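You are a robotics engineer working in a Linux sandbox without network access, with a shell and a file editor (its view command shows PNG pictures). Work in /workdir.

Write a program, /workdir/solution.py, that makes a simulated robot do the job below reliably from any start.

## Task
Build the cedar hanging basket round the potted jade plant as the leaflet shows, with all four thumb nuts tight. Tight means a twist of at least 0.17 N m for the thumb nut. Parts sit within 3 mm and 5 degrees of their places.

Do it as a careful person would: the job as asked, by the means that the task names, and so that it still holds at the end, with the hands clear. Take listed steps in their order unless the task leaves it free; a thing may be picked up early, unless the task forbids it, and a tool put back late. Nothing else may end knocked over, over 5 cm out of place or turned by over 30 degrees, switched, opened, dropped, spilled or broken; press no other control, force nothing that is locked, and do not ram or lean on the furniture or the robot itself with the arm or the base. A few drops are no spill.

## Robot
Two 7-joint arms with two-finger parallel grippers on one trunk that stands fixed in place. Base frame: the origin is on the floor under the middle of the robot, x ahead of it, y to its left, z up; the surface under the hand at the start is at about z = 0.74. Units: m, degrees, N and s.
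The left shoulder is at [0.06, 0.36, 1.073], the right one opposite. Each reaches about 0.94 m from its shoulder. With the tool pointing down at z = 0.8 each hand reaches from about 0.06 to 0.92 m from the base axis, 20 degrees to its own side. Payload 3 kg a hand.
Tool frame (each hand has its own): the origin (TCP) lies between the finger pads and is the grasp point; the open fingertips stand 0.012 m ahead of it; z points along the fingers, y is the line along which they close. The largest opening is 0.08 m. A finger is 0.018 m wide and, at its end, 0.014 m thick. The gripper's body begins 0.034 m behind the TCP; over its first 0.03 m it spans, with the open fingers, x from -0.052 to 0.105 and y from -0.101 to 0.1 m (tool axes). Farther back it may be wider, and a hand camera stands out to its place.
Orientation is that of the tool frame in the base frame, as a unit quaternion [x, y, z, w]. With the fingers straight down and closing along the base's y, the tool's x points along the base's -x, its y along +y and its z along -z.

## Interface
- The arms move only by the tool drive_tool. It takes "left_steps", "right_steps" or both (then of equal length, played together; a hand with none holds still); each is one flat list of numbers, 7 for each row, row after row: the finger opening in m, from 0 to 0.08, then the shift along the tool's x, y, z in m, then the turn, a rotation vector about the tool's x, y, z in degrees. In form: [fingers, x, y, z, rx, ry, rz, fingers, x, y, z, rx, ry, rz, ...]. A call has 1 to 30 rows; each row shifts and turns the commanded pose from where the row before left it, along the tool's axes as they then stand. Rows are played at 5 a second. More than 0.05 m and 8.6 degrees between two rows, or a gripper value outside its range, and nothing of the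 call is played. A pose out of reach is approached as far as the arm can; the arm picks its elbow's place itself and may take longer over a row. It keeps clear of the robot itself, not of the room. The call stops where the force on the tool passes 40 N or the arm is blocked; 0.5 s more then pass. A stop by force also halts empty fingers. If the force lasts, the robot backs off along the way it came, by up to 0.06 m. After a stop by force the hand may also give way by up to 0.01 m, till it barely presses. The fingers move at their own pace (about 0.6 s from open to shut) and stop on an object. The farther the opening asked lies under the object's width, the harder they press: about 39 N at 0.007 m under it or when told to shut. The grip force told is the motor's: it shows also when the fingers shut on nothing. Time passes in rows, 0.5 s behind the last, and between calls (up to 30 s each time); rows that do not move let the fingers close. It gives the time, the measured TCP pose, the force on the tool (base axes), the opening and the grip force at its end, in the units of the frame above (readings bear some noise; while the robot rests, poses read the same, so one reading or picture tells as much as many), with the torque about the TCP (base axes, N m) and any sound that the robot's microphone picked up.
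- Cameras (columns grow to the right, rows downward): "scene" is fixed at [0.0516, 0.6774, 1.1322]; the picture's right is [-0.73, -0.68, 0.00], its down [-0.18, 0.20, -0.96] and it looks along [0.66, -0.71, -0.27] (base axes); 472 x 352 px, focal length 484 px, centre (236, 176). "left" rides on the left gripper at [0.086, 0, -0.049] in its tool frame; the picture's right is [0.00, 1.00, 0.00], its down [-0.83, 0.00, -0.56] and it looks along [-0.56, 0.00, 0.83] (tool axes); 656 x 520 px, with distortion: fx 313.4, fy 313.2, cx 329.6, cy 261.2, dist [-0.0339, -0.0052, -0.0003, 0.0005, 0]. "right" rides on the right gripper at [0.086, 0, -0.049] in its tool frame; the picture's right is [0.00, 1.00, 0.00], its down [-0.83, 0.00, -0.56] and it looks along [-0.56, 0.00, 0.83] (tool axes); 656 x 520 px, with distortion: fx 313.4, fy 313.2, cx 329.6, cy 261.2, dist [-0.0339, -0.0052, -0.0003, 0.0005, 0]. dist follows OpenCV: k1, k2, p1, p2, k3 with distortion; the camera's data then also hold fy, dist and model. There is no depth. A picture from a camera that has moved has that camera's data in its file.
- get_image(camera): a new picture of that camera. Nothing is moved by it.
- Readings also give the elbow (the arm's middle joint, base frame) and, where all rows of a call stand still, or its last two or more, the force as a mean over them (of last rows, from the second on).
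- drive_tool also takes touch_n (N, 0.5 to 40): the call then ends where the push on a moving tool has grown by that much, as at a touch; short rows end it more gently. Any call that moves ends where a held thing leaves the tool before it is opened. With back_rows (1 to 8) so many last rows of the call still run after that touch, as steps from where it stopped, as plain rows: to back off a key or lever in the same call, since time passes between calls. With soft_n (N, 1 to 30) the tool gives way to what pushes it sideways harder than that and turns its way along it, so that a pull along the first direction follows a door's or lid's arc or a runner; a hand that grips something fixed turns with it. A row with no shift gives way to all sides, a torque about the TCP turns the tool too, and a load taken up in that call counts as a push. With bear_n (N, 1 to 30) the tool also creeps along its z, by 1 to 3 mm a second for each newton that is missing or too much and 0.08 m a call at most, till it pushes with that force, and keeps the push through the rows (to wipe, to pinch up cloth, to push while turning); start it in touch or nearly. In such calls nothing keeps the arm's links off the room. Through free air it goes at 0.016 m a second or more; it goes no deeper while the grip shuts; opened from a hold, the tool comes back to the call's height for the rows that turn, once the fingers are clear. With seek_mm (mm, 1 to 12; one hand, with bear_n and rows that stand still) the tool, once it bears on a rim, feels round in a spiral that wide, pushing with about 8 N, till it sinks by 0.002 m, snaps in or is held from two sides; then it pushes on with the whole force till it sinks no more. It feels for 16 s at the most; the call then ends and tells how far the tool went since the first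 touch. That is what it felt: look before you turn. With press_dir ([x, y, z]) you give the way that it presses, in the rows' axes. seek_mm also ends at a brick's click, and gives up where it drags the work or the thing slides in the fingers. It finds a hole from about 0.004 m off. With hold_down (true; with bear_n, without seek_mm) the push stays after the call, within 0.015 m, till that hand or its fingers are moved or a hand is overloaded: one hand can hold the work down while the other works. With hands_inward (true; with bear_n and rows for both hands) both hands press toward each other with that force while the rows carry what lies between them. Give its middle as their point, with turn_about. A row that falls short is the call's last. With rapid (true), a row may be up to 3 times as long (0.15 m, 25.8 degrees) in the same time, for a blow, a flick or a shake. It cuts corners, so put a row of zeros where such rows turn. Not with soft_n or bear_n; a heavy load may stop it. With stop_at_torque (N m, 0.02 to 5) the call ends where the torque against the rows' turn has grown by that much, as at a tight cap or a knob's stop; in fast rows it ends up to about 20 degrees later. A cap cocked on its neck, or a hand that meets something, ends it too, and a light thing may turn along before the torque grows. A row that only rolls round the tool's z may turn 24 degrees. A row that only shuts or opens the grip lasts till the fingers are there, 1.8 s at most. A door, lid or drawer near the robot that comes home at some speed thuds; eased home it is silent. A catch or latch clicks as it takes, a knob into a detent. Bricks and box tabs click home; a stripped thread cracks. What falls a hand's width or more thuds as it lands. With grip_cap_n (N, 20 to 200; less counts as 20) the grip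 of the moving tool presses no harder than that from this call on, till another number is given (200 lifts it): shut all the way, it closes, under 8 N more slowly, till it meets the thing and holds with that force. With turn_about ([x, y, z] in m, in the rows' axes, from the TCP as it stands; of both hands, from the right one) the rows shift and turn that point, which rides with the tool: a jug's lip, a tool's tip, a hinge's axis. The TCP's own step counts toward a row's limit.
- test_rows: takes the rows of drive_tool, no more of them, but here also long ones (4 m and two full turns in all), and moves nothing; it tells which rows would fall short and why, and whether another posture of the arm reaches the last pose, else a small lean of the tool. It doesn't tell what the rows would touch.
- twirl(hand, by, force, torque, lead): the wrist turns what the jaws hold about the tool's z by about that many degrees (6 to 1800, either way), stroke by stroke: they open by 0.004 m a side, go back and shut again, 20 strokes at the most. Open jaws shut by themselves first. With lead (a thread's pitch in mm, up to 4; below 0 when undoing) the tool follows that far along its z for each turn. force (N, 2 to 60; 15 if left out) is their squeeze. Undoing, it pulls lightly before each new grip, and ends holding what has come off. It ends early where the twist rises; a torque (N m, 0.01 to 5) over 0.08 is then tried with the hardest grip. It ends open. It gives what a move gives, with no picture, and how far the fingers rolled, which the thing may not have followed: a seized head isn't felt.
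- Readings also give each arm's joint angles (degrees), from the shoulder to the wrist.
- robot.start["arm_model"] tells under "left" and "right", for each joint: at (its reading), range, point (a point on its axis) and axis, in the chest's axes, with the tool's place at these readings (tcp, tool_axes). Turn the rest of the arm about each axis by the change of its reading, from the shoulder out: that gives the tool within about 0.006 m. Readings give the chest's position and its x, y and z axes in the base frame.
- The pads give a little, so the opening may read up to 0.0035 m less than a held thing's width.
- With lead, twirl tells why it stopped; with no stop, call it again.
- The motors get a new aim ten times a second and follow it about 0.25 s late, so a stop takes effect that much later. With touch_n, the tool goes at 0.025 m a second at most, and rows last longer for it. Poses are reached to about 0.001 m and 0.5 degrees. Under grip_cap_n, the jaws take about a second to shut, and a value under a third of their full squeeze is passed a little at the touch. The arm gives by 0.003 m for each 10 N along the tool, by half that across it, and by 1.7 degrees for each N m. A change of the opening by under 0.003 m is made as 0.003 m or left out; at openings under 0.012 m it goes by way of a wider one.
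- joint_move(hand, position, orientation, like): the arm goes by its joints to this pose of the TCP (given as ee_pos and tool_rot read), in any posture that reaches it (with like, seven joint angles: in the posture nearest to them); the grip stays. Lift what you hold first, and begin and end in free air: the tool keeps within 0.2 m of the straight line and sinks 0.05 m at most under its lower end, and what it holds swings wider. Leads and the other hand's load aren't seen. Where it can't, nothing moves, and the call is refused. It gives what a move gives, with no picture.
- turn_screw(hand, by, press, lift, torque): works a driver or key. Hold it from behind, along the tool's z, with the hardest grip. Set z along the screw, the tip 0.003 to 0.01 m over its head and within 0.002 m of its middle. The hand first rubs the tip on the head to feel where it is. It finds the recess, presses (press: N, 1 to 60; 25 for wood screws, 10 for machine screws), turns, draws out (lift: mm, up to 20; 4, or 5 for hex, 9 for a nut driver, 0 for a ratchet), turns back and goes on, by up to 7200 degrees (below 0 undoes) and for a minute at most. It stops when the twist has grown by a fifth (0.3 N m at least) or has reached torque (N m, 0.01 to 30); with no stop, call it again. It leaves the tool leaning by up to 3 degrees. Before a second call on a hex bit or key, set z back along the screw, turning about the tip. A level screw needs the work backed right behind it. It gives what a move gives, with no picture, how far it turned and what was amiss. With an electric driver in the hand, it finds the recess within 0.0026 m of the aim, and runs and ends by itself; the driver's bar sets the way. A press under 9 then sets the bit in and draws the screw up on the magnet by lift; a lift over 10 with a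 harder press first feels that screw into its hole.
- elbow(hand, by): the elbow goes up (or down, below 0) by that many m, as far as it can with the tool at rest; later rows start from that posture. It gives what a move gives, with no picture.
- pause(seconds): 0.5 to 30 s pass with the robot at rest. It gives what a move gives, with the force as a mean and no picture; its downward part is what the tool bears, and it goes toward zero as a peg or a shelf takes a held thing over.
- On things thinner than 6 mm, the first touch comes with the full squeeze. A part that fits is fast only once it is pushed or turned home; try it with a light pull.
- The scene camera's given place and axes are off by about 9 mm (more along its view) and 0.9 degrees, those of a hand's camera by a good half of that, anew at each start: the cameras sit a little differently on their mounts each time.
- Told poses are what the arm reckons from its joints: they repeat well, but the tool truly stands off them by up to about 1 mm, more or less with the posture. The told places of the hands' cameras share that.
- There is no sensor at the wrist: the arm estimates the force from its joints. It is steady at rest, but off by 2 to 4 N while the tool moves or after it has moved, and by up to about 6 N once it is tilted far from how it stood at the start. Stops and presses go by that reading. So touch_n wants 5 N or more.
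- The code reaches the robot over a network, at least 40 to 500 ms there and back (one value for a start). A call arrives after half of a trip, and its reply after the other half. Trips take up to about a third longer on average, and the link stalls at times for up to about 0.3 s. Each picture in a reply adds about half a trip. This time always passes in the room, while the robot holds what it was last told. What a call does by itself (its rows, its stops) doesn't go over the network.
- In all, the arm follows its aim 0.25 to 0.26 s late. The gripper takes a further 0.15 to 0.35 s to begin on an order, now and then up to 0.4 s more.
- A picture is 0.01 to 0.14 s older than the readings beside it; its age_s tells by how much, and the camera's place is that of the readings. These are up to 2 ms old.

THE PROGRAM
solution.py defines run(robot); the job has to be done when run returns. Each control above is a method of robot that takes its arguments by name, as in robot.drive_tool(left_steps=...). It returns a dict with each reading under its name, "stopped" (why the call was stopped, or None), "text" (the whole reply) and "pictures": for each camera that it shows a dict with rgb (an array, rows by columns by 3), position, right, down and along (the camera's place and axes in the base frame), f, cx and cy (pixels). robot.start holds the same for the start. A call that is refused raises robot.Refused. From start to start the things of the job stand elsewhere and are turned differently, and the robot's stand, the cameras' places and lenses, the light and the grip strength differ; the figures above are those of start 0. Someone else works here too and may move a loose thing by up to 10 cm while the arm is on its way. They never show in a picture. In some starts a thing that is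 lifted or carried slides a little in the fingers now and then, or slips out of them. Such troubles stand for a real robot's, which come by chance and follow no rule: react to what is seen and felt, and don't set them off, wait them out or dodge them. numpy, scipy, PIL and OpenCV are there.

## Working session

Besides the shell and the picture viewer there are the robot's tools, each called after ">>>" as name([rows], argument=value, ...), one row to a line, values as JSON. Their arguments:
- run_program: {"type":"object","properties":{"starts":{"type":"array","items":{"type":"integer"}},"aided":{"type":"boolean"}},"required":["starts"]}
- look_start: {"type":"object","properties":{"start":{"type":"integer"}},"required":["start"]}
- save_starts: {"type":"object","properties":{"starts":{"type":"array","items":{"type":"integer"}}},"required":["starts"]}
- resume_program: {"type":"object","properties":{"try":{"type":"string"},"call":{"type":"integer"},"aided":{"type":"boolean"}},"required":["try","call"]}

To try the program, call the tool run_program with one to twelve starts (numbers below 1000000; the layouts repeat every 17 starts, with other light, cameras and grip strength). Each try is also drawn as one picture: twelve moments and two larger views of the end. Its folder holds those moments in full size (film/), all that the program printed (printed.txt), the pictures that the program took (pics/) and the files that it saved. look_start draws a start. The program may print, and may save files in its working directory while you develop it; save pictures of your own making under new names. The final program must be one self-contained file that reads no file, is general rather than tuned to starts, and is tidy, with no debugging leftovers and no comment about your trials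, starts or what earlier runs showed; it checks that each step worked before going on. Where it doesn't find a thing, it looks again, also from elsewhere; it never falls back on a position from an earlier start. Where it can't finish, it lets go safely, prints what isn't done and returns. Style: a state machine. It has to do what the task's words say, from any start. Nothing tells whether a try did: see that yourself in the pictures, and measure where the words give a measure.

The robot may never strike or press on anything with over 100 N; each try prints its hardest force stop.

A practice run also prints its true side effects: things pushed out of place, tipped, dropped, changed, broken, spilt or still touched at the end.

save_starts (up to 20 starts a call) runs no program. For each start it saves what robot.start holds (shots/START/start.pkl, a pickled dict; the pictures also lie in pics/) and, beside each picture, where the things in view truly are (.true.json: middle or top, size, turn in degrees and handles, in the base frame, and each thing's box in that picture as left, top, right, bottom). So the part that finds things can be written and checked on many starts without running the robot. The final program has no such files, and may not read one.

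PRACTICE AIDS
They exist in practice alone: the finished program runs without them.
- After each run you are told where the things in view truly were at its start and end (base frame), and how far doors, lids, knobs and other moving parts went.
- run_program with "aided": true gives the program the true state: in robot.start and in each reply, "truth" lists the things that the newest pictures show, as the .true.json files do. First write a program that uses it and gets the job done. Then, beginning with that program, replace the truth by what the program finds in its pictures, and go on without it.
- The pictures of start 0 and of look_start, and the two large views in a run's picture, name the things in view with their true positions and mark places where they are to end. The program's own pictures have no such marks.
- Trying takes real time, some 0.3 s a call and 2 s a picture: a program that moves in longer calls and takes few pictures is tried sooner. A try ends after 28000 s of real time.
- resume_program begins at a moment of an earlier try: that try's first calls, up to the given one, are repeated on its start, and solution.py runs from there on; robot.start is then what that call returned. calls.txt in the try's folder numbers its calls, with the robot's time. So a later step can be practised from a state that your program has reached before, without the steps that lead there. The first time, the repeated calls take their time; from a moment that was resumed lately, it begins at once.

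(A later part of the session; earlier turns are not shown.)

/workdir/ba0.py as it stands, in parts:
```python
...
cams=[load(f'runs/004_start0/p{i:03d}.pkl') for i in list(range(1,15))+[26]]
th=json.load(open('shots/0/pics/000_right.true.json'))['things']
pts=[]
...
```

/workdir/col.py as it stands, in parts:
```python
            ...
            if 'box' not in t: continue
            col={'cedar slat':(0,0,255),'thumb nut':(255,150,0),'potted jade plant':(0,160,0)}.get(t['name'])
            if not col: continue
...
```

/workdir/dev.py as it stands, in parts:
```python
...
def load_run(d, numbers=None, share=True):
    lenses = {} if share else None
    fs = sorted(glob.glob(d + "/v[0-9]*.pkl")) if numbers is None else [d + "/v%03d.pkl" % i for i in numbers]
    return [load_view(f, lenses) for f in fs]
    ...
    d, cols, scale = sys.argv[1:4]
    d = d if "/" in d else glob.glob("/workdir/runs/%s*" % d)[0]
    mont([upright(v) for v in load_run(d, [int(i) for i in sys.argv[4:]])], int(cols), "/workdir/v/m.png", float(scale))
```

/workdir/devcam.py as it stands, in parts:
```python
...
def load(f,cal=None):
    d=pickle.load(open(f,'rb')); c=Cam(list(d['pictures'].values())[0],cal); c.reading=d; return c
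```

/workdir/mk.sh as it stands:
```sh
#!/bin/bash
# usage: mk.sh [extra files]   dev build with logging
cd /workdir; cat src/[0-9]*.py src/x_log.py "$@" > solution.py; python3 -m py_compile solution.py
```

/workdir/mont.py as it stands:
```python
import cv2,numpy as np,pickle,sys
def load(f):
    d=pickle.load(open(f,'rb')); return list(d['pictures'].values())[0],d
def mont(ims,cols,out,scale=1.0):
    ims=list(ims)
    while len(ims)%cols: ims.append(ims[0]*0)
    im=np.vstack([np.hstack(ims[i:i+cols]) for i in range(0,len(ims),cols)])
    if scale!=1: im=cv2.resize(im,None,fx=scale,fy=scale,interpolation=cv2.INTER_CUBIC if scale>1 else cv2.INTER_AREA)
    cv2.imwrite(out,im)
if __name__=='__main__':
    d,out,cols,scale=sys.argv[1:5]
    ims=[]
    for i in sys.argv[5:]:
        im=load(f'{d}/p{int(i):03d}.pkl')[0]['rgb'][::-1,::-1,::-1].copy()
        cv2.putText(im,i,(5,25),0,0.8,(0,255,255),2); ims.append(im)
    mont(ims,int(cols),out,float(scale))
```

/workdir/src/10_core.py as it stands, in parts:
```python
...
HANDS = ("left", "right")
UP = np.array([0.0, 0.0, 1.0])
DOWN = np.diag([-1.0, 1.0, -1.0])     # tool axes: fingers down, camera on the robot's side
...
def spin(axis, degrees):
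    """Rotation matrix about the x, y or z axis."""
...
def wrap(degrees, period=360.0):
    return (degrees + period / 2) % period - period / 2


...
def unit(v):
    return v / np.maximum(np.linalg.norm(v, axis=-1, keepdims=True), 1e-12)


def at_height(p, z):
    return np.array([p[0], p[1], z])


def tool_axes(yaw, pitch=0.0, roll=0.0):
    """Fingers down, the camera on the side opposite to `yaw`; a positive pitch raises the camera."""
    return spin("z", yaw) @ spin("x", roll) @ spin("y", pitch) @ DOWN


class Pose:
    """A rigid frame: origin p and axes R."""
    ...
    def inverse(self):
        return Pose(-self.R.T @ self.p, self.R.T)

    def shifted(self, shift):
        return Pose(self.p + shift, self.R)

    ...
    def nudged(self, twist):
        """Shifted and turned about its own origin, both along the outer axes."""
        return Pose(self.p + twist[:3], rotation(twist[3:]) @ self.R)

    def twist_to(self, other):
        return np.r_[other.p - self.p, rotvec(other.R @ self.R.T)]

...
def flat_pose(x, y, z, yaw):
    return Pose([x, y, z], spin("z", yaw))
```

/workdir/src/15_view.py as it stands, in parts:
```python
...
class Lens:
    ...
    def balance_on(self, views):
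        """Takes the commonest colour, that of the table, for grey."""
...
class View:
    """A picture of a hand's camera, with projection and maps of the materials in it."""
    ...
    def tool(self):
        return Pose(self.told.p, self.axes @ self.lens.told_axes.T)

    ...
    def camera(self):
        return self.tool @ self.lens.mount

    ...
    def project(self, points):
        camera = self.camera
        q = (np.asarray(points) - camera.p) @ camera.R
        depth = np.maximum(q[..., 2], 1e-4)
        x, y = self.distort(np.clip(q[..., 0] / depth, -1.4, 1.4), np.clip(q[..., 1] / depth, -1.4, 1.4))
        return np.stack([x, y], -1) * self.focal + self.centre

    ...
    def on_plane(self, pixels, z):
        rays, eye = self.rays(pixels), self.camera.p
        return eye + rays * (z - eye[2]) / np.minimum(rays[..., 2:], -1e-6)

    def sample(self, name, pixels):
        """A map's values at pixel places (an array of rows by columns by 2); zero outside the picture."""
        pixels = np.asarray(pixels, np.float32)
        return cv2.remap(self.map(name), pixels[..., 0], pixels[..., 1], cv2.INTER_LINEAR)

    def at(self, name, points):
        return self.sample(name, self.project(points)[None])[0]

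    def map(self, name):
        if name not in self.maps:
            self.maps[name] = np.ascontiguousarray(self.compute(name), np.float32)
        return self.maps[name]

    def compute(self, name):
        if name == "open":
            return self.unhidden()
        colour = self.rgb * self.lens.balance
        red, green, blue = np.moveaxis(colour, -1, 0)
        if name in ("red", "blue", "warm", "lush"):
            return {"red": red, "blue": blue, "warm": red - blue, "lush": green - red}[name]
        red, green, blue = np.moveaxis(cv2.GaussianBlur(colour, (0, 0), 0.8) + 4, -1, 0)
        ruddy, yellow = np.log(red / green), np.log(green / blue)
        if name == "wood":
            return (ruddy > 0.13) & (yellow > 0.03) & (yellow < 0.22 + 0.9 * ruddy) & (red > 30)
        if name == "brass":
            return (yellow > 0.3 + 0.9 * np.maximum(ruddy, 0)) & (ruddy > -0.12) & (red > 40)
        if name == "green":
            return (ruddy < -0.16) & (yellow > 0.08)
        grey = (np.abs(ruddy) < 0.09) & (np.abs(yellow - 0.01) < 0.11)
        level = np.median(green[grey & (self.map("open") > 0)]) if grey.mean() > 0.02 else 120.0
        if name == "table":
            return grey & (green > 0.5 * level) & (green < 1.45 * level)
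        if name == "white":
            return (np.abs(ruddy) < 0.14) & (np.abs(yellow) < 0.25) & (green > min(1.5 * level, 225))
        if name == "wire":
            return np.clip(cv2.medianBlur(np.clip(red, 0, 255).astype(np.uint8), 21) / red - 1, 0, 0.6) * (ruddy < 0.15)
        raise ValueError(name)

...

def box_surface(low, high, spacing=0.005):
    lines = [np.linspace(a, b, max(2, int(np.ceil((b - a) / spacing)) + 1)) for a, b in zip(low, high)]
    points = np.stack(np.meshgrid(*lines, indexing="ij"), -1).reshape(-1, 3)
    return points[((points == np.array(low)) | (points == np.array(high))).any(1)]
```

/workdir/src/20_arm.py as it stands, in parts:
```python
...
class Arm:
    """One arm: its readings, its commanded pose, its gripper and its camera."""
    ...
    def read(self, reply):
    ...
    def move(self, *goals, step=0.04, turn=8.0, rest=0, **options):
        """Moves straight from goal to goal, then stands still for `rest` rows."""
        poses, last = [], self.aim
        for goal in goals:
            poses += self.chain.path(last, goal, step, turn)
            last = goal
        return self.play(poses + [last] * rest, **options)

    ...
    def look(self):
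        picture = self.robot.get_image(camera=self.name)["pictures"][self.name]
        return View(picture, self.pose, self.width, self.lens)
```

View /workdir/v/m.png

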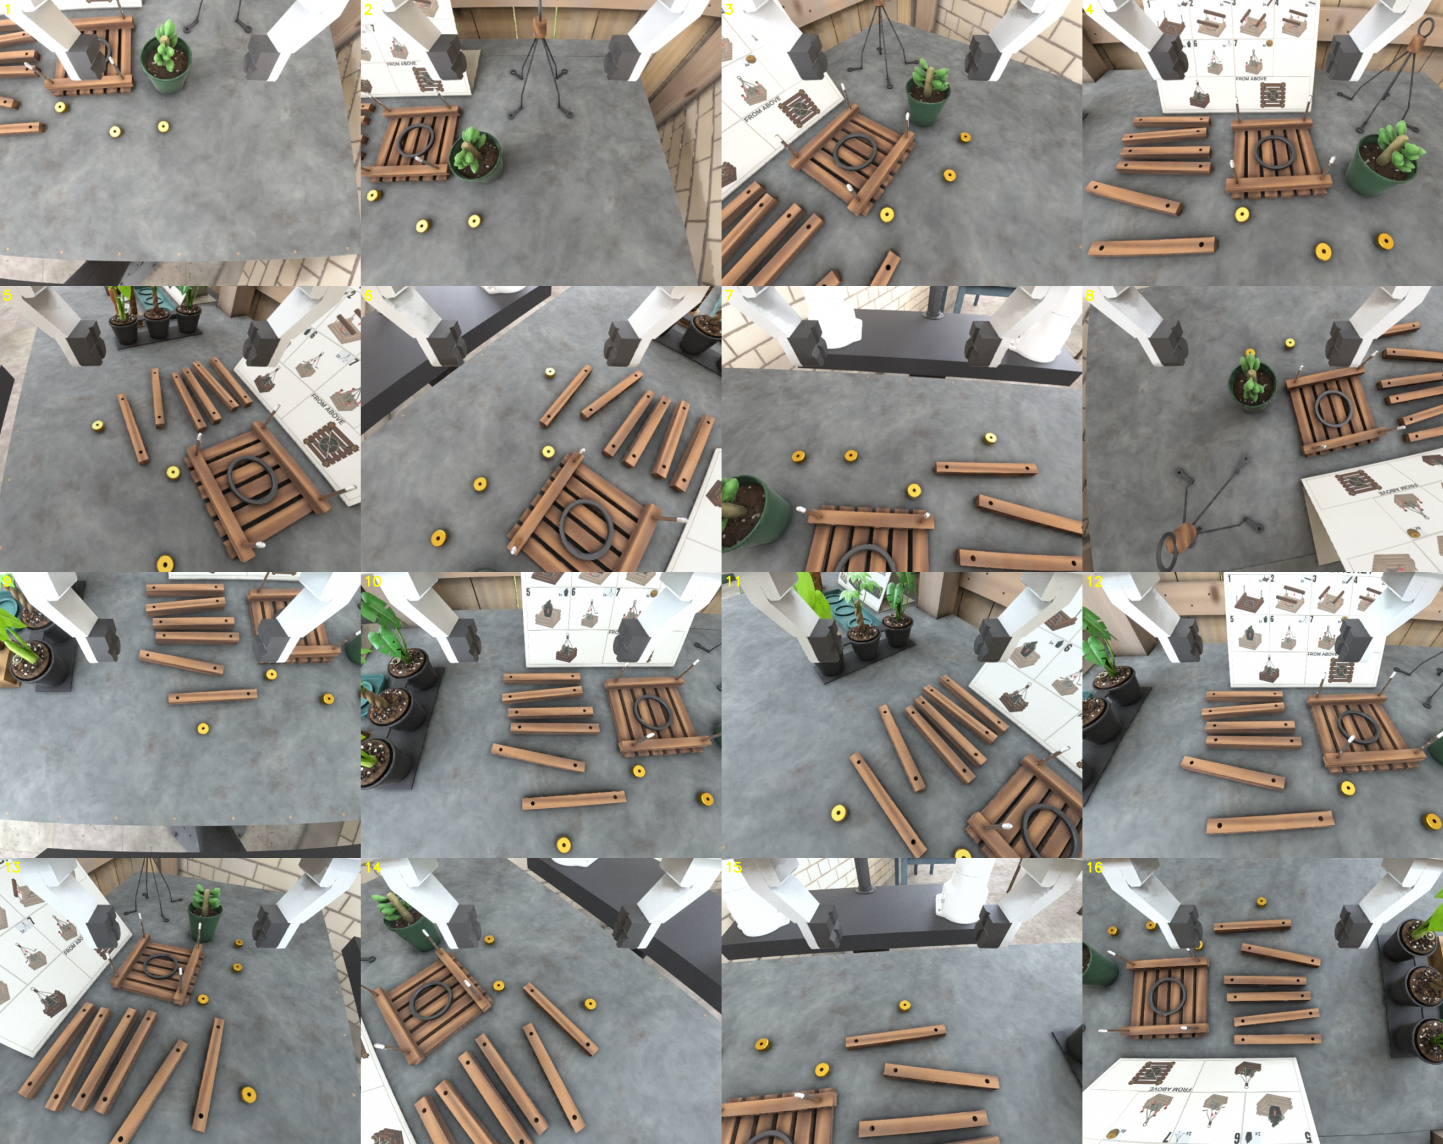

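```bash
cd /workdir && python3 - <<'EOF'
import pickle
d=pickle.load(open('shots/0/start.pkl','rb')); print(d['arm_model']['right']['range'], d['arm_model']['right']['at'])
EOF
cat > src/12_shapes.py <<'EOF'


# ---------------------------------------------------------------- the things of the job

SLAT_SIDE = 0.02
ROD_OFFSET = 0.08                     # the rods stand at plus or minus this, both ways, from the floor's middle
ROD_TOP = 0.107
BOARD_TOP = 0.012
RAIL_TOP = 0.032
STACK_TOP = RAIL_TOP + 3 * SLAT_SIDE
EYE_THICKNESS = 0.003
NUT_HEIGHT = 0.016
CORNERS = ROD_OFFSET * np.array([[1.0, 1, 0], [-1, 1, 0], [-1, -1, 0], [1, -1, 0]])

# For each material: the map in which it stands out, and by how much at least (grey levels; below 0 if darker).
CONTRASTS = {"wood": ("warm", 14), "brass": ("gold", 18), "pot": ("lush", 7), "steel": ("blue", 22),
             "iron": ("red", -10), "hole": ("red", -22)}


def box_surface(low, high, spacing=0.005):
    lines = [np.linspace(a, b, max(2, int(np.ceil((b - a) / spacing)) + 1)) for a, b in zip(low, high)]
    points = np.stack(np.meshgrid(*lines, indexing="ij"), -1).reshape(-1, 3)
    return points[((points == np.array(low)) | (points == np.array(high))).any(1)]


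def circle(axis, count):
    """Unit vectors all round an axis."""
    first = unit(np.cross(axis, np.eye(3)[np.argmin(np.abs(axis))]))
    angles = np.linspace(0, 2 * np.pi, count, endpoint=False)[:, None]
    return np.cos(angles) * first + np.sin(angles) * np.cross(axis, first)


def middles(length, spacing):
    count = max(2, int(round(length / spacing)))
    return (np.arange(count)[:, None] + 0.5) / count


class Block:
    """A box along the axes of its thing."""

    def __init__(self, material, middle, size):
        self.material, self.middle, self.half = material, np.array(middle, float), np.array(size, float) / 2
        points, along, faces = [], [], []
        for i, a, b in np.ndindex(3, 2, 2):
            normals = np.eye(3)[[(i + 1) % 3, (i + 2) % 3]] * [[2 * a - 1], [2 * b - 1]]
            steps = (2 * middles(2 * self.half[i], 0.007) - 1) * np.eye(3)[i]
            points.append(self.middle + (normals.sum(0) + steps) * self.half)
            along += [np.eye(3)[i]] * len(steps)
            faces += [normals] * len(steps)
        self.points, self.along, self.faces = np.vstack(points), np.array(along), np.array(faces)

    def surface(self):
        return box_surface(self.middle - self.half, self.middle + self.half, 0.007)

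    def outline(self, eye):
        """Points on the outline as seen from `eye`, the way it runs there, and the way outward."""
        facing = np.einsum("nfi,ni->nf", self.faces, eye - self.points) > 0
        edge = facing[:, 0] != facing[:, 1]
        return self.points[edge], self.along[edge], self.faces[edge].sum(1)

    def depth(self, eye, rays):
        ends = (self.middle - eye + self.half * [[[-1]], [[1]]]) / rays
        enter, leave = ends.min(0).max(1), ends.max(0).min(1)
        return np.where((enter < leave) & (enter > 0), enter, np.inf)


class Bar:
    """A cylinder or cone from a to b."""

    def __init__(self, material, a, b, radius, end_radius=None):
        self.material, self.a, self.b, self.radius = material, np.array(a, float), np.array(b, float), radius
        self.length = np.linalg.norm(self.b - self.a)
        self.axis = (self.b - self.a) / self.length
        self.flare = 0.0 if end_radius is None else (end_radius - radius) / self.length
        self.round = circle(self.axis, int(np.clip(radius / 0.0005, 8, 48)))

    def skin(self, along, outward):
        return self.a + along * self.axis + (self.radius + self.flare * along) * outward

    def surface(self):
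        along = np.linspace(0, self.length, int(self.length / 0.007) + 2)
        lids = [self.a + end * self.axis + share * (self.radius + self.flare * end) * self.round[::3]
                for end in (0, self.length) for share in np.arange(0, self.radius - 0.004, 0.008) / self.radius]
        return np.vstack([self.skin(s, self.round) for s in along] + lids)

    def outline(self, eye):
        height = (eye - self.a) @ self.axis
        across = eye - self.a - height * self.axis
        limit = self.radius + self.flare * height
        parts = [(np.empty((0, 3)),) * 3]
        if abs(limit) < np.linalg.norm(across):
            cosine = limit / np.linalg.norm(across)
            along = middles(self.length, min(0.007, self.length / 5)) * self.length
            for sine in np.sqrt(1 - cosine ** 2) * np.array([-1, 1]):
                outward = cosine * unit(across) + sine * np.cross(self.axis, unit(across)) + 0 * along
                parts.append((self.skin(along, outward), self.axis + self.flare * outward, outward))
        if self.radius > 0.0025:
            for end, way in ((0.0, -1), (self.length, 1)):
                outward = self.round[(self.round @ across > limit) != (way * (height - end) > 0)]
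                parts.append((self.skin(end, outward), np.cross(self.axis, outward), outward + way * self.axis))
        return [np.vstack(column) for column in zip(*parts)]

    def depth(self, eye, rays):
        offset = eye - self.a
        start, rate = offset @ self.axis, rays @ self.axis + 1e-12
        near, far = np.sort((np.array([[0], [self.length]]) - start) / rate, 0)
        radius = self.radius + self.flare * start
        a = 1 - rate ** 2 * (1 + self.flare ** 2)
        b = rays @ offset - rate * (start + self.flare * radius)
        c = offset @ offset - start ** 2 - radius ** 2
        best = np.full(len(rays), np.inf)
        for t in (far, np.clip(-b / np.maximum(a, 1e-9), near, far), near):
            best = np.where((a * t * t + 2 * b * t + c < 0) & (t > 0), t, best)
        return best


class Hole:
    """The mouth of a bore in a flat face."""
    material = "hole"

    def __init__(self, middle, normal, radius):
        self.middle, self.normal, self.radius = np.array(middle, float), np.array(normal, float), radius
        self.round = circle(self.normal, 16)

    def outline(self, eye):
        outward = self.round if unit(eye - self.middle) @ self.normal > 0.2 else self.round[:0]
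        return self.middle + self.radius * outward, np.cross(self.normal, outward), outward


def hoop(material, middle, axis, radius, thickness, count):
    points = np.array(middle) + radius * circle(np.array(axis, float), count)
    return [Bar(material, a, b, thickness / 2) for a, b in zip(points, np.roll(points, 1, 0))]


class Shape:
    """The form of a kind of thing, in its own frame."""

    def __init__(self, name, solids, holes=()):
        self.name, self.solids = name, solids
        self.marks = [part for part in solids if part.material in CONTRASTS] + list(holes)
        self.cloud = np.vstack([part.surface() for part in solids])
        self.low, self.high = self.cloud.min(0), self.cloud.max(0)
        self.middle = (self.low + self.high) / 2
        self.radius = np.linalg.norm(self.cloud - self.middle, axis=1).max()


def floor_shape():
    solids = [Block("wood", (0, y, BOARD_TOP / 2), (0.2, 0.024, BOARD_TOP)) for y in np.linspace(-0.08, 0.08, 6)]
    solids += [Block("wood", (x, 0, RAIL_TOP - SLAT_SIDE / 2), (SLAT_SIDE, 0.2, SLAT_SIDE)) for x in (-0.08, 0.08)]
    solids += hoop("ring", (0, 0, BOARD_TOP + 0.004), UP, 0.045, 0.008, 10)
    for corner in CORNERS:
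        solids += [Bar("shank", corner + RAIL_TOP * UP, corner + 0.093 * UP, 0.003),
                   Bar("steel", corner + 0.093 * UP, corner + 0.104 * UP, 0.003),
                   Bar("steel", corner + 0.104 * UP, corner + ROD_TOP * UP, 0.003, 0.0021)]
    return Shape("floor", solids)


def hanger_shape():
    solids = [Bar("wood", 0.172 * UP, 0.208 * UP, 0.014)] + hoop("loop", 0.2245 * UP, (0, 1, 0), 0.0165, 0.004, 10)
    for corner in CORNERS:
        bends = [r * unit(corner) + z * UP for r, z in ((0.103, 0.002), (0.074, 0.003), (0.066, 0.05), (0.007, 0.172))]
        solids += [Bar("iron", corner, corner + EYE_THICKNESS * UP, 0.0105)]
        solids += [Bar("iron", a, b, 0.002) for a, b in zip(bends, bends[1:])]
    return Shape("hanger", solids)


FLOOR = floor_shape()
HANGER = hanger_shape()
SLAT = Shape("slat", [Block("wood", (0, 0, 0), (0.2, SLAT_SIDE, SLAT_SIDE))],
             [Hole((x, 0, z * SLAT_SIDE / 2), z * UP, 0.00375) for x in (-ROD_OFFSET, ROD_OFFSET) for z in (-1, 1)])
NUT = Shape("nut", [Bar("brass", -0.004 * UP, 0.008 * UP, 0.0123), Bar("brass", -0.008 * UP, -0.004 * UP, 0.007)],
            [Hole(z * NUT_HEIGHT / 2 * UP, z * UP, 0.0031) for z in (-1, 1)])
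PLANT = Shape("plant", [Bar("pot", 0 * UP, 0.077 * UP, 0.035, 0.047), Bar("pot", 0.077 * UP, 0.085 * UP, 0.05),
                        Bar("trunk", 0.085 * UP, 0.14 * UP, 0.008)]
              + [Block("leaves", (0, y, 0.128), (0.04, 0.032, 0.056)) for y in (-0.028, 0.028)])


class Thing:
    """A part of the kit: where it is, and its seat in the floor's frame once it is built in."""

    def __init__(self, shape, pose):
        self.shape, self.pose, self.seat = shape, pose, None

    @property
    def middle(self):
        return self.pose(self.shape.middle)

    @property
    def cloud(self):
        return self.pose(self.shape.cloud)
EOF
python3 - <<'EOF'
import re
s=open('/workdir/src/15_view.py').read()
s=s[:s.index("\n\ndef box_surface")]+"\n"
s=s.rstrip("\n")+"\n"
s=s.replace('''        if name in ("red", "blue", "warm", "lush"):
            return {"red": red, "blue": blue, "warm": red - blue, "lush": green - red}[name]
''','''        if name in ("red", "blue", "warm", "gold", "lush"):
            return {"red": red, "blue": blue, "warm": red - blue, "gold": green - blue, "lush": green - red}[name]
''')
open('/workdir/src/15_view.py','w').write(s)
EOF
cat > src/16_fit.py <<'EOF'


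# ---------------------------------------------------------------- fitting shapes to pictures

ON_TABLE = (0.01, 0.01, 0, 0, 0, 6.0)         # how far a pose may give: m along and degrees about the base's axes
ANYHOW = (0.01, 0.01, 0.01, 8.0, 8.0, 8.0)


def first_hits(eye, rays, things):
    """For each ray (of unit length) the depth and the material of the first thing that it meets."""
    depth, material = np.full(len(rays), np.inf), np.full(len(rays), "", "U8")
    for thing in things:
        offset = thing.middle - eye
        near = np.flatnonzero(offset @ offset - (rays @ offset) ** 2 < thing.shape.radius ** 2)
        if len(near):
            own_eye, own_rays = thing.pose.inverse()(eye), rays[near] @ thing.pose.R + 1e-12
            for part in thing.shape.solids:
                hit = part.depth(own_eye, own_rays)
                closer = hit < depth[near]
                depth[near[closer]], material[near[closer]] = hit[closer], part.material
    return depth, material


class Edges:
    """The outline of a thing where a view can show it, and where the picture's own edges lie beside it."""

    def __init__(self, thing, view, scene, materials=None):
        eye, pose = view.camera.p, thing.pose
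        parts = [part for part in thing.shape.marks if materials is None or part.material in materials]
        outlines = [part.outline(pose.inverse()(eye)) for part in parts]
        own, along, outward = (np.vstack(column) for column in zip(*outlines))
        material = np.repeat([part.material for part in parts], [len(outline[0]) for outline in outlines])
        points = pose(own)
        pixels, ahead, beside = view.project([points, pose(own + 1e-4 * along), pose(own + 1e-4 * outward)])
        normals = unit(ahead - pixels)[:, ::-1] * [1, -1]
        normals *= np.where(((beside - pixels) * normals).sum(1, keepdims=True) < 0, -1, 1)
        range_ = np.linalg.norm(points - eye, axis=1)
        keep = np.flatnonzero(view.values("open", pixels) > 0.99)
        hole = material[keep] == "hole"
        rays = unit(view.rays(pixels[keep] + np.where(hole, 0, 2.0)[:, None] * normals[keep]))
        depth, behind = first_hits(eye, rays, [thing] + [other for other in scene if other is not thing])
        keep = keep[(depth > range_[keep] - 0.002) & (behind != material[keep])]
        self.view, self.own, self.material = view, own[keep], material[keep]
        self.pixels, self.normals, self.scale = pixels[keep], normals[keep], view.focal[0] / range_[keep]
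        self.shift, self.found = np.zeros(len(keep)), np.zeros(len(keep), bool)

    def search(self, reach):
        """Looks for each edge up to `reach` (m) to both sides."""
        for material in np.unique(self.material):
            rows = np.flatnonzero(self.material == material)
            name, least = CONTRASTS[material]
            span = np.clip(reach * self.scale[rows], 2.0, 30.0)[:, None]
            steps = np.arange(-np.ceil(span.max()) - 2, np.ceil(span.max()) + 2.1, 0.5)
            line = self.pixels[rows, None] + steps[:, None] * self.normals[rows, None]
            profile = self.view.sample(name, line) * np.sign(least)
            drop = np.nan_to_num(np.where(self.view.sample("open", line) > 0.99, profile, np.nan) @ step_filter(len(steps)))
            drop = ndimage.correlate1d(profile, [0.2, 0.4, 0.4, 0, 0, 0, -0.4, -0.4, -0.2][:2] + [0.4, 0.3, 0, -0.3, -0.4, -0.4, -0.2], 1)
        return self
EOF
echo
```

```text
[[-164.0, 164.0], [-99.0, 99.0], [-164.0, 164.0], [6.0, 174.0], [-164.0, 164.0], [-33.0, 179.0], [-209.0, 119.0]] [11.89, -14.27, 8.01, 135.1, 2.31, 59.06, 18.47]
```

```bash
cd /workdir && python3 - <<'EOF'
s=open('/workdir/src/16_fit.py').read()
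s=s[:s.index("class Edges:")]
s+='''class Edges:
    """The outline of a thing where a view can show it, and how far off it the picture's own edges lie."""

    def __init__(self, thing, view, scene, reach, materials=None):
        eye, pose = view.camera.p, thing.pose
        parts = [part for part in thing.shape.marks if materials is None or part.material in materials]
        outlines = [part.outline(pose.inverse()(eye)) for part in parts]
        points, along, outward = (np.vstack(column) @ pose.R.T for column in zip(*outlines))
        points = points + pose.p
        material = np.repeat([part.material for part in parts], [len(outline[0]) for outline in outlines])
        pixels = view.project(points)
        slopes = (view.project(points + 1e-4 * np.eye(3)[:, None]) - pixels) / 1e-4
        normals = unit(np.einsum("ni,inj->nj", along, slopes))[:, ::-1] * [1, -1]
        normals *= np.where(np.einsum("ni,inj,nj->n", outward, slopes, normals) < 0, -1, 1)[:, None]
        distance = np.linalg.norm(points - eye, axis=1)
        keep = np.flatnonzero(view.sample("open", pixels[None])[0] > 0.99)
        beside = pixels[keep] + np.where(material[keep] == "hole", 0, 2.0)[:, None] * normals[keep]
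        depth, behind = first_hits(eye, unit(view.rays(beside)), [thing] + [t for t in scene if t is not thing])
        keep = keep[(depth > distance[keep] - 0.002) & (behind != material[keep])]
        self.material, self.pixels, self.normals = material[keep], pixels[keep], normals[keep]
        self.scale = view.focal[0] / distance[keep]
        slope = np.einsum("inj,nj->ni", slopes[:, keep], self.normals)
        self.jacobian = np.hstack([slope, np.cross(points[keep] - pose.p, slope)])
        self.shift = np.full(len(keep), np.nan)
        for name in np.unique(self.material):
            rows = self.material == name
            line = np.clip(reach * self.scale[rows], 2.0, 30.0)
            self.shift[rows] = strongest_step(view, *CONTRASTS[name], self.pixels[rows], self.normals[rows], line)


def strongest_step(view, name, least, pixels, normals, spans):
    """How far along each normal (pixels) a map steps down by at least `least`; NaN where it doesn't."""
    steps = np.arange(-np.ceil(spans.max()) - 2, np.ceil(spans.max()) + 2.1, 0.5)
    line = pixels[:, None] + steps[:, None] * normals[:, None]
    drop = ndimage.correlate1d(view.sample(name, line) / least, [0.25, 0.4, 0.35, 0, -0.35, -0.4, -0.25], 1)
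    shown = ndimage.minimum_filter1d(view.sample("open", line), 7, 1) > 0.99
    peak = shown & (drop > 1) & (drop >= ndimage.maximum_filter1d(drop, 3, 1)) & (np.abs(steps) <= spans[:, None])
    worth = np.where(peak, drop * np.exp(-(steps / spans[:, None]) ** 2), 0)
    best = np.clip(worth.argmax(1), 1, len(steps) - 2)
    before, top, after = (drop[np.arange(len(best)), best + k] for k in (-1, 0, 1))
    fine = 0.25 * (before - after) / np.minimum(before - 2 * top + after, -1e-6)
    return np.where(peak.any(1), steps[best] + fine, np.nan)


def fit(thing, views, scene=(), give=ON_TABLE, reaches=(0.006, 0.003, 0.0015), materials=None):
    """Moves a thing's pose till its outline lies on the edges in the views.

    Returns the share of the visible outline that found an edge, and the number of visible outline points.
    """
    give = np.r_[give[:3], np.radians(give[3:])]
    start, share, count = thing.pose, 0.0, 0
    for reach in reaches:
        edges = [Edges(thing, view, scene, reach, materials) for view in views]
        shift, scale = (np.concatenate([getattr(e, name) for e in edges] + [[]]) for name in ("shift", "scale"))
        found, count = np.isfinite(shift), len(shift)
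        if found.sum() < 6:
            return 0.0, count
        jacobian = np.vstack([e.jacobian for e in edges])[found] * give
        shift, scale = shift[found], scale[found]
        moved = start.twist_to(thing.pose) / np.maximum(give, 1e-9) * (give > 0)
        step = np.zeros(6)
        for slack in np.geomspace(0.6, 0.15, 6):
            weight = 1 / (1 + ((jacobian @ step - shift) / np.maximum(0.6, slack * reach * scale)) ** 2)
            step = np.linalg.solve(jacobian.T * weight @ jacobian + np.eye(6), jacobian.T * weight @ shift - moved)
        thing.pose = thing.pose.nudged(step * give)
        share = np.sum(np.abs(jacobian @ step - shift) < np.maximum(1.2, 0.001 * scale)) / count
    return share, count


def best_views(thing, views, count=6):
    """The views that show most of a thing, and largest."""
    def worth(view):
        points = thing.pose(thing.shape.cloud[::max(1, len(thing.shape.cloud) // 60)])
        return view.at("open", points).mean() ** 2 / np.linalg.norm(view.camera.p - thing.middle)
    return [view for view in sorted(views, key=worth, reverse=True)[:count] if worth(view) > 0.1]
'''
open('/workdir/src/16_fit.py','w').write(s)
s=open('/workdir/src/15_view.py').read()
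s=s.replace('''        pixels = np.asarray(pixels, np.float32)
        return cv2''','''        pixels = np.asarray(pixels, np.float32)
        if not pixels.size:
            return pixels[..., 0]
        return cv2''')
open('/workdir/src/15_view.py','w').write(s)
EOF
cat > src/17_calib.py <<'EOF'


# ---------------------------------------------------------------- calibrating a hand's camera on the holes in the parts

def measure_holes(view, guesses):
    """Middles of the level, round holes near these points, and whether there is one."""
    middles_, spokes = np.array(guesses, float).reshape(-1, 3), circle(UP, 24)
    radii = np.arange(0.0012, 0.0063, 0.0002)
    terms = np.c_[spokes[:, :2], np.ones(len(spokes))]
    for _ in range(4):
        pixels = view.project(middles_[:, None, None] + spokes[:, None] * radii[:, None]).reshape(-1, len(radii), 2)
        profile = view.sample("red", pixels).reshape(-1, len(spokes), len(radii))
        rise = np.maximum(np.diff(profile), 0) ** 3 + 1e-6
        rim = (rise * (radii[1:] - 0.0001)).sum(-1) / rise.sum(-1)
        solution = rim @ np.linalg.pinv(terms).T
        middles_[:, :2] += solution[:, :2]
    inner, outer = profile[..., 0], profile[..., -6]
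    shown = view.sample("open", pixels[:, -1].reshape(-1, len(spokes), 2)).min(1) > 0.99
    ringed = np.maximum(*(view.sample(name, pixels[:, -6].reshape(-1, len(spokes), 2)) for name in ("wood", "brass")))
    good = (shown & (ringed.mean(1) > 0.7) & (outer > 1.25 * inner + 8).all(1) & (np.abs(solution[:, 2] - 0.0035) < 0.001)
            & ((rim - solution @ terms.T).std(1) < 0.0003))
    return middles_, good


def holes_in(view, z):
    """Pixels of all the holes that a view shows at about the height z."""
    red = view.map("red")
    around = cv2.GaussianBlur(red, (0, 0), 4.5)
    dark = (around - cv2.GaussianBlur(red, (0, 0), 1.6)) / (around + 10)
    coloured = cv2.blur(np.maximum(view.map("wood"), view.map("brass")), (13, 13)) > 0.4
    rows, columns = np.nonzero((dark > 0.12) & (dark >= cv2.dilate(dark, np.ones((7, 7)))) & coloured)
    points = view.on_plane(np.c_[columns, rows], z)
    points = points[np.linalg.norm(points - view.camera.p, axis=1) < 0.55]
    points, good = measure_holes(view, points)
    return view.project(points[good])


def meet(eyes, rays, labels):
    """For each label, the point nearest to its rays."""
    across = np.eye(3) - rays[:, :, None] * rays[:, None]
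    normal, target = np.zeros((labels.max() + 1, 3, 3)), np.zeros((labels.max() + 1, 3, 1))
    np.add.at(normal, labels, across)
    np.add.at(target, labels, across @ eyes[..., None])
    return np.linalg.solve(normal + 1e-9 * np.eye(3), target)[..., 0]


def sight_lines(views, pixels):
    eyes = np.vstack([np.tile(view.camera.p, (len(own), 1)) for view, own in zip(views, pixels)])
    return eyes, unit(np.vstack([view.rays(own) for view, own in zip(views, pixels)]))


def rough_mount(lens, views, z):
    """Shifts the mount so that the holes of all views fall together. Returns their places, or None."""
    pixels = [holes_in(view, z) for view in views]
    owner = np.repeat(np.arange(len(views)), [len(own) for own in pixels])
    eyes, rays = sight_lines(views, pixels)
    points = eyes + rays * (z - eyes[:, 2:]) / rays[:, 2:]
    axes = np.array([view.tool.R for view in views])[owner]
    slopes = axes - (rays / rays[:, 2:])[:, :, None] * axes[:, 2:]
    a, b = np.nonzero((owner[:, None] < owner) & (np.linalg.norm(points[:, None] - points, axis=2) < 0.08))
    shifts = np.stack(np.meshgrid(*[np.arange(-0.03, 0.031, 0.003)] * 3), -1).reshape(-1, 3)
    votes = [np.exp(-((points[a] - points[b] + (slopes[a] - slopes[b]) @ shift) ** 2).sum(1) / 0.005 ** 2).sum()
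             for shift in shifts]
    shift = shifts[np.argmax(votes)]
    points = points + slopes @ shift
    places = []
    while len(points):
        near = np.linalg.norm(points[:, None] - points, axis=2) < 0.008
        group = near[near.sum(1).argmax()]
        if group.sum() >= 3:
            places.append(points[group].mean(0))
        points = points[~group]
    if len(places) < 5:
        return None
    lens.mount = lens.mount.shifted(shift)
    return np.array(places)


def calibrate(lens, views, level):
    """Finds the camera's true mount. Returns the height of the table, or None if the views don't suffice."""
    lens.balance_on(views)
    for view in views:
        view.maps.clear()
    told = lens.mount
    places = rough_mount(lens, views, level + SLAT_SIDE - 0.001)
    if places is None:
        return None
    for _ in range(3):
        measured = [measure_holes(view, places) for view in views]
        seen = np.array([good for _, good in measured])
        seen &= seen.sum(0) >= 3
        if seen.any(0).sum() < 5:
            lens.mount = told
            return None
        pixels = [view.project(points[good]) for view, (points, _), good in zip(views, measured, seen)]
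        labels, start = np.nonzero(seen)[1], lens.mount

        def misses(twist):
            lens.mount = start.nudged(twist)
            eyes, rays = sight_lines(views, pixels)
            return (np.cross(unit(meet(eyes, rays, labels)[labels] - eyes), rays) * views[0].focal[0]).ravel()

        miss = misses(least_squares(misses, np.zeros(6), x_scale=0.001, loss="cauchy", f_scale=0.2).x)
        places = meet(*sight_lines(views, pixels), labels)[np.unique(labels)]
    if np.percentile(np.abs(miss), 80) > 0.5:
        lens.mount = told
        return None
    heights = np.sort(places[:, 2])
    return float(np.median(heights[heights > np.percentile(heights, 75) - 0.002])) - SLAT_SIDE
EOF
cat > t_cal.py <<'EOF'
from dev import *
import time
def calibrated(d, quiet=False):
    views = load_run(d); out = []
    for h in HANDS:
        own = [v for v in views if v.hand == h]; lens = own[0].lens; m = lens.mount; t = time.time()
        z = calibrate(lens, own, 0.74); out.append(z)
        if not quiet: print(d[-8:], h, z and round(z, 4), m.twist_to(lens.mount)[:3] * 1000, np.degrees(m.twist_to(lens.mount)[3:]), lens.balance, "%.1fs" % (time.time() - t))
    return views, np.mean(out)
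if __name__ == "__main__":
    for d in sorted(glob.glob("runs/%s_*" % sys.argv[1])): calibrated(d)
EOF
python3 t_cal.py 008; python3 -c "
import numpy as np; print(np.load('/workdir/cal0.npy'))"
cat > src/x_exp.py <<'EOF'
SURVEY = {"right": [(0.50, -0.32, 1.05, 0, 25), (0.62, -0.42, 1.08, 0, 10), (0.66, -0.52, 1.08, 50, 10), (0.72, -0.25, 1.08, -55, 10),
                    (0.58, -0.08, 1.03, -55, 0), (0.58, -0.08, 1.03, 0, -5), (0.58, -0.04, 1.03, 70, 0), (0.60, -0.04, 1.03, 130, 10),
                    (0.68, -0.04, 1.03, 185, 0), (0.74, -0.32, 1.08, 170, 25)],
          "left": [(0.48, 0.16, 1.05, 0, 25), (0.62, 0.15, 1.06, 0, 10), (0.58, 0.10, 1.03, 55, 0), (0.58, 0.10, 1.03, 0, -5),
                   (0.58, 0.10, 1.03, -70, 0), (0.60, 0.10, 1.03, -130, 10), (0.68, 0.10, 1.03, -185, 0), (0.74, 0.12, 1.08, -180, 25)]}
def run(robot):
    arms = {h: Arm(robot, h) for h in HANDS}
    for h, o in (("right", "left"), ("left", "right")):
        A, O = arms[h], arms[o]
        O.move(Pose(at_height(O.aim.p, 1.12), O.aim.R), Pose([0.36, 0.46 * O.side, 1.15], DOWN))
        A.move(Pose(at_height(A.aim.p, 1.08), A.aim.R))
        for x, y, z, yaw, pitch in SURVEY[h]:
            T = Pose([x, y, z], tool_axes(yaw, pitch))
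            A.move(T, rest=3); A.look()
EOF
./mk.sh src/x_exp.py
```

```text
8_start0 left 0.7398 [ 0.3547  3.897  -2.3241] [-0.1801 -0.1468 -0.0829] [1.0427 1.     0.9919] 1.3s
8_start0 right 0.7394 [ 0.2546 -2.7579  3.2526] [0.3628 0.1938 0.0515] [1.     1.     1.0149] 1.0s
[-0.0028387  -0.00179963  0.00268262  0.00454882 -0.00445578 -0.00353894
  0.         -0.5        -0.5       ]
```

```bash
cd /workdir && cat > src/18_find.py <<'EOF'


# ---------------------------------------------------------------- finding things in a set of views

CELL = 0.0025
GRID = np.stack(np.meshgrid(np.arange(0.24, 1.06, CELL), np.arange(-0.72, 0.56, CELL), indexing="ij"), -1)


def stencil(shape, yaw, heights, growth=0.0):
    """A grid mask of what a shape fills between two heights, round its origin."""
    half = int((np.abs(shape.cloud[:, :2]).max() * 1.5 + growth) / CELL) + 2
    mask = np.zeros((2 * half + 1,) * 2, np.uint8)
    for part in shape.solids:
        points = part.surface() @ spin("z", yaw).T
        points = points[(points[:, 2] >= heights[0]) & (points[:, 2] <= heights[1])]
        if len(points):
            cv2.fillConvexPoly(mask, cv2.convexHull(np.rint(points[:, 1::-1] / CELL + half).astype(np.int32)), 1)
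    return grown(mask, growth)


def grown(mask, by):
    size = 2 * int(round(abs(by) / CELL)) + 1
    operation = cv2.dilate if by > 0 else cv2.erode
    return operation(mask.astype(np.uint8), cv2.getStructuringElement(cv2.MORPH_ELLIPSE, (size, size))) > 0


def footprint(things, growth):
    mask = np.zeros(GRID.shape[:2], np.uint8)
    for thing in things:
        cells = np.rint((thing.cloud[:, :2] - GRID[0, 0]) / CELL).astype(np.int32)
        cv2.fillConvexPoly(mask, cv2.convexHull(cells[:, ::-1].copy()), 1)
    return grown(mask, growth)


class Finder:
    """Lays the views over each other on level planes, and finds the things where they agree."""

    def __init__(self, views, level):
        self.views, self.level = views, level

    def counts(self, height, *names):
        """For each cell of a plane, how many views show each of these materials there."""
        points = np.dstack([GRID[::2, ::2], np.full(GRID[::2, ::2].shape[:2], self.level + height)])
        fine = np.indices(GRID.shape[:2], np.float32)[::-1] / 2
        sums = np.zeros((len(names),) + GRID.shape[:2], np.float32)
        for view in self.views:
            near = np.linalg.norm(points - view.camera.p, axis=2, keepdims=True) < 0.62
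            coarse = np.dstack([view.project(points), near]).astype(np.float32)
            pixels = cv2.remap(coarse, *fine, cv2.INTER_LINEAR, borderMode=cv2.BORDER_REPLICATE)
            shown = view.sample("open", pixels) * pixels[..., 2]
            sums += [shown * view.sample(name, pixels) for name in names]
        return sums

    def evidence(self, height, name):
        """Near one where views see the material and none sees the table."""
        hits, misses = self.counts(height, name, "table")
        return hits / (hits + 3 * misses + 0.7)

    def candidates(self, layers, shape, yaws, least, apart, count):
        """Level poses at which the shape's slices, each given as (map, heights), fit best."""
        best, best_yaw = np.full(GRID.shape[:2], -1.0, np.float32), np.zeros(GRID.shape[:2])
        for yaw in yaws:
            score = 0
            for values, heights in layers:
                inside = stencil(shape, yaw, heights)
                border = grown(inside, 0.0075) & ~grown(inside, 0.0025)
                kernel = inside / inside.sum() - 0.6 * border / border.sum()
                score = score + cv2.filter2D(values, -1, kernel.astype(np.float32)) / len(layers)
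            best_yaw[score > best] = yaw
            best = np.maximum(best, score)
        poses = []
        while len(poses) < count and best.max() > least:
            cell = np.unravel_index(best.argmax(), best.shape)
            poses.append(flat_pose(*GRID[cell], self.level - shape.low[2], best_yaw[cell]))
            best[np.linalg.norm(GRID - GRID[cell], axis=2) < apart] = -1
        return poses

    def tried(self, shape, pose, scene, give=ON_TABLE):
        """A thing fitted from this pose on, and how well it fits."""
        thing = Thing(shape, pose)
        share, count = fit(thing, best_views(thing, self.views), scene, give, (0.008, 0.004, 0.002))
        return (share if count > 20 else 0.0), thing

    def best(self, shape, poses, scene, least):
        share, thing = max([self.tried(shape, pose, scene) for pose in poses] + [(0.0, None)], key=lambda pair: pair[0])
        return thing if share > least else None

    def floor(self, scene):
        layers = [(self.evidence(RAIL_TOP - 0.002, "wood"), (0.02, RAIL_TOP)), (self.evidence(0.008, "wood"), (0, 0.02))]
        poses = self.candidates(layers, FLOOR, np.arange(0, 180, 4.0), 0.15, 0.04, 3)
        return self.best(FLOOR, [pose @ flat_pose(0, 0, 0, yaw) for pose in poses for yaw in (0, 90)], scene, 0.5)

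    def plant(self, scene):
        layers = [(self.evidence(z, "green"), (z - 0.012, z + 0.012)) for z in (0.025, 0.055)]
        plant = self.best(PLANT, self.candidates(layers, PLANT, [0.0], 0.15, 0.04, 4), scene, 0.5)
        if plant:
            offsets = GRID - plant.pose.p[:2]
            weight = sum(self.evidence(z, "green") ** 4 for z in (0.115, 0.13, 0.145))
            weight *= np.linalg.norm(offsets, axis=2) < 0.06
            spread = (weight * (offsets[..., 0] + 1j * offsets[..., 1]) ** 2).sum()
            plant.pose = Pose(plant.pose.p, spin("z", np.degrees(np.angle(spread)) / 2 - 90))
        return plant

    def hanger(self, scene):
        layers = []
        for z in (0.002, 0.025, 0.05):
            hits, seen = self.counts(z, "wire", "open")
            layers.append((hits / (seen + 1.5), (z - 0.006, z + 0.006)))
        hanger = self.best(HANGER, self.candidates(layers, HANGER, np.arange(0, 90, 2.0), 0.01, 0.02, 5), scene, 0.45)
        if hanger:
            turned = [hanger.pose @ flat_pose(0, 0, 0, yaw) for yaw in (0, 90)]
            loop = np.array([part.a for part in HANGER.solids if part.material == "loop"])
            hanger.pose = max(turned, key=lambda pose: sum(view.at("wire", pose(loop)).sum() for view in self.views))
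        return hanger

    def several(self, shape, layers, yaws, scene, wanted):
        found = []
        for pose in self.candidates(layers, shape, yaws, 0.2, 0.012, 8 * wanted):
            taken = footprint(scene + found, -0.003)
            if len(found) < wanted and (taken & footprint([Thing(shape, pose)], 0)).sum() < 30 * shape.radius / 0.1:
                thing = self.best(shape, [pose], scene + found, 0.55)
                found += [thing] if thing else []
        return found

    def slats(self, scene, wanted):
        wood = self.evidence(SLAT_SIDE - 0.001, "wood") * ~footprint([t for t in scene if t.shape is FLOOR], 0.004)
        return self.several(SLAT, [(wood, (-1, 1))], np.arange(0, 180, 2.0), scene, wanted)

    def nuts(self, scene, wanted):
        return self.several(NUT, [(self.evidence(0.012, "brass"), (-1, 1))], [0.0], scene, wanted)

    def free_table(self, things):
        """Where the table is bare or bears only things of the job."""
        table, seen = self.counts(0.0, "table", "open")
        free = (table > 0.25 * seen + 0.3) | footprint(things, 0.008)
        return ~grown(grown(~free, -0.015), 0.015)

    def foliage(self, things):
        """Where other plants spread their leaves."""
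        mask = np.zeros(GRID.shape[:2], bool)
        for z in (0.1, 0.15, 0.2, 0.25):
            green, seen = self.counts(z, "green", "open")
            mask |= (green > 0.75 * seen) & (seen > 2.5)
        return mask & ~footprint([thing for thing in things if thing.shape is PLANT], 0.04)
EOF
cat > t_find.py <<'EOF'
from t_cal import *
NAMES = {"basket floor": FLOOR, "cedar slat": SLAT, "potted jade plant": PLANT, "basket hanger": HANGER, "thumb nut": NUT}
def truth_of(views):
    T = {}
    for v in views:
        t = v.truth["things"] if isinstance(v.truth, dict) else (v.truth or [])
        for x in t: T[(x["name"], tuple(x["centre"]))] = x
    return list(T.values())
def report(things, T):
    out = []
    for name, shape in NAMES.items():
        errs = []
        for x in [x for x in T if x["name"] == name]:
            own = [t for t in things if t.shape is shape]
            if not own: errs.append((999, 999)); continue
            t = min(own, key=lambda t: np.linalg.norm(t.pose.p[:2] - x["centre"][:2]))
            errs.append((1000 * np.linalg.norm(t.pose.p[:2] - x["centre"][:2]), 0 if shape is NUT else abs(wrap(t.pose.yaw - x["yaw"], 180))))
        out.append("%s %d/%d %.1f %.1f" % (shape.name, sum(t.shape is shape for t in things), len(errs), *np.max(errs + [(0, 0)], 0)))
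    return " | ".join(out)
def draw(things, free, leaves):
    im = np.full(GRID.shape[:2] + (3,), 200, np.uint8); im[~free] = (60, 60, 60); im[leaves] = (0, 160, 0)
    for t in things:
        c = np.rint((t.cloud[:, :2] - GRID[0, 0]) / CELL).astype(int); c = c[(c >= 0).all(1) & (c < GRID.shape[:2]).all(1)]
        im[c[:, 0], c[:, 1]] = {"slat": (40, 80, 200), "floor": (0, 40, 120), "nut": (0, 200, 255), "plant": (0, 100, 0), "hanger": (0, 0, 0)}[t.shape.name]
    return im[::-1, ::-1].copy()
if __name__ == "__main__":
    ims = []
    for d in sorted(sum([glob.glob("runs/%s*" % a) for a in sys.argv[1:]], [])):
        views, level = calibrated(d, True); t0 = time.time()
        F = Finder(views, level); things = []; shares = []
        old = F.tried
        def tried(*a, **k):
            r = old(*a, **k); shares.append("%s%.2f" % (a[0].name[0], r[0])); return r
        F.tried = tried
        for f in (F.floor, F.plant, F.hanger):
            t = f(things); things += [t] if t else []
        things += F.slats(things, 6); things += F.nuts(things, 4)
        T = truth_of(views) or json.load(open("shots/0/pics/000_right.true.json"))["things"]
        print(d[-7:], "%.4f" % level, report(things, T), "%.0fs" % (time.time() - t0))
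        if os.environ.get("V"): print("    ", " ".join(shares))
        free, leaves = F.free_table(things), F.foliage(things)
        pickle.dump(dict(things=[(t.shape.name, t.pose.p, t.pose.R) for t in things], free=free, leaves=leaves, level=level), open(d + "/world.pkl", "wb"))
        im = draw(things, free, leaves); cv2.putText(im, d.split("start")[1], (5, 320), 0, 0.8, (0, 0, 255), 2); ims.append(im)
    mont(ims, min(3, len(ims)), "v/m.png", 1.0 if len(ims) < 10 else 0.8)
EOF
V=1 python3 t_find.py 008
```

```text
_start0 0.7396 floor 1/1 0.6 0.2 | slat 6/6 1.0 0.5 | plant 0/1 999.0 999.0 | hanger 1/1 0.4 0.1 | nut 4/4 0.7 0.0 6s
     f0.79 f0.32 f0.15 f0.07 f0.38 f0.07 p0.35 p0.04 p0.04 p0.09 h0.78 h0.08 h0.10 h0.19 h0.11 s0.89 s0.92 s0.96 s0.95 s0.99 s0.90 n0.78 n0.83 n0.83 n0.85
```

View /workdir/v/m.png

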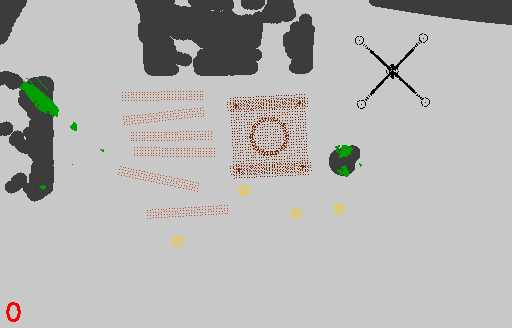

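```bash
cd /workdir && cat >> dev.py <<'EOF'
def overlay(thing, view, scene=(), size=380, reach=0.004, materials=None):
    e = Edges(thing, view, scene, reach, materials)
    px = view.project(thing.cloud); lo, hi = px.min(0), px.max(0); c = (lo + hi) / 2; h = min((hi - lo).max() / 2 + 8, 330); k = size / (2 * h)
    M = np.array([[-k, 0, size / 2 + k * c[0]], [0, -k, size / 2 + k * c[1]]])
    im = cv2.warpAffine(view.rgb[..., ::-1].copy(), M, (size, size), flags=cv2.INTER_CUBIC)
    for p, n, s in zip(e.pixels, e.normals, e.shift):
        a = M @ np.r_[p, 1]
        if np.isfinite(s):
            b = M @ np.r_[p + n * s, 1]; cv2.line(im, tuple((a * 16).astype(int)), tuple((b * 16).astype(int)), (0, 255, 255), 1, cv2.LINE_AA, 4)
        cv2.circle(im, tuple((a * 16).astype(int)), 16, (255, 255, 0) if np.isfinite(s) else (0, 0, 255), -1, cv2.LINE_AA, 4)
    cv2.putText(im, str(view.number), (5, 20), 0, 0.6, (0, 255, 255), 1)
    return im
EOF
python3 - <<'EOF'
s=open('/workdir/dev.py').read()
a=s.index('if __name__'); b=s.index('def overlay')
open('/workdir/dev.py','w').write(s[:a]+s[b:]+s[a:b])
EOF
cat > t_dims.py <<'EOF'
from t_cal import *
from scipy.spatial.transform import Rotation
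def close_views(numbers):
    views, _ = calibrated("runs/008_start0", True); lens = views[0].lens; out = []
    for i in numbers:
        d = pickle.load(open("runs/004_start0/p%03d.pkl" % i, "rb"))
        v = View(d["pictures"]["right"], Pose(d["right_ee_pos"], Rotation.from_quat(d["right_tool_rot"]).as_matrix()), d["right_grip_width"], lens); v.number = i; out.append(v)
    return views, out
if __name__ == "__main__":
    views, cl = close_views([13, 14, 15, 16, 17, 18, 19, 20])
    t = Thing(PLANT, flat_pose(0.654, -0.299, 0.7396, -93)); h = Thing(HANGER, flat_pose(0.881, -0.422, 0.7396, -178))
    print(fit(h, cl[4:]), h.pose.p)
    mont([overlay(t, v, reach=0.007) for v in cl[:4]] + [overlay(h, v) for v in cl[4:]], 4, "v/m.png")
EOF
python3 t_dims.py
```

```text
Traceback (most recent call last):
  File "/workdir/t_dims.py", line 10, in <module>
    views, cl = close_views([13, 14, 15, 16, 17, 18, 19, 20])
                ~~~~~~~~~~~^^^^^^^^^^^^^^^^^^^^^^^^^^^^^^^^^^
  File "/workdir/t_dims.py", line 7, in close_views
    v = View(d["pictures"]["right"], Pose(d["right_ee_pos"], Rotation.from_quat(d["right_tool_rot"]).as_matrix()), d["right_grip_width"], lens); v.number = i; out.append(v)
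                                          ~^^^^^^^^^^^^^^^^
KeyError: 'right_ee_pos'
```

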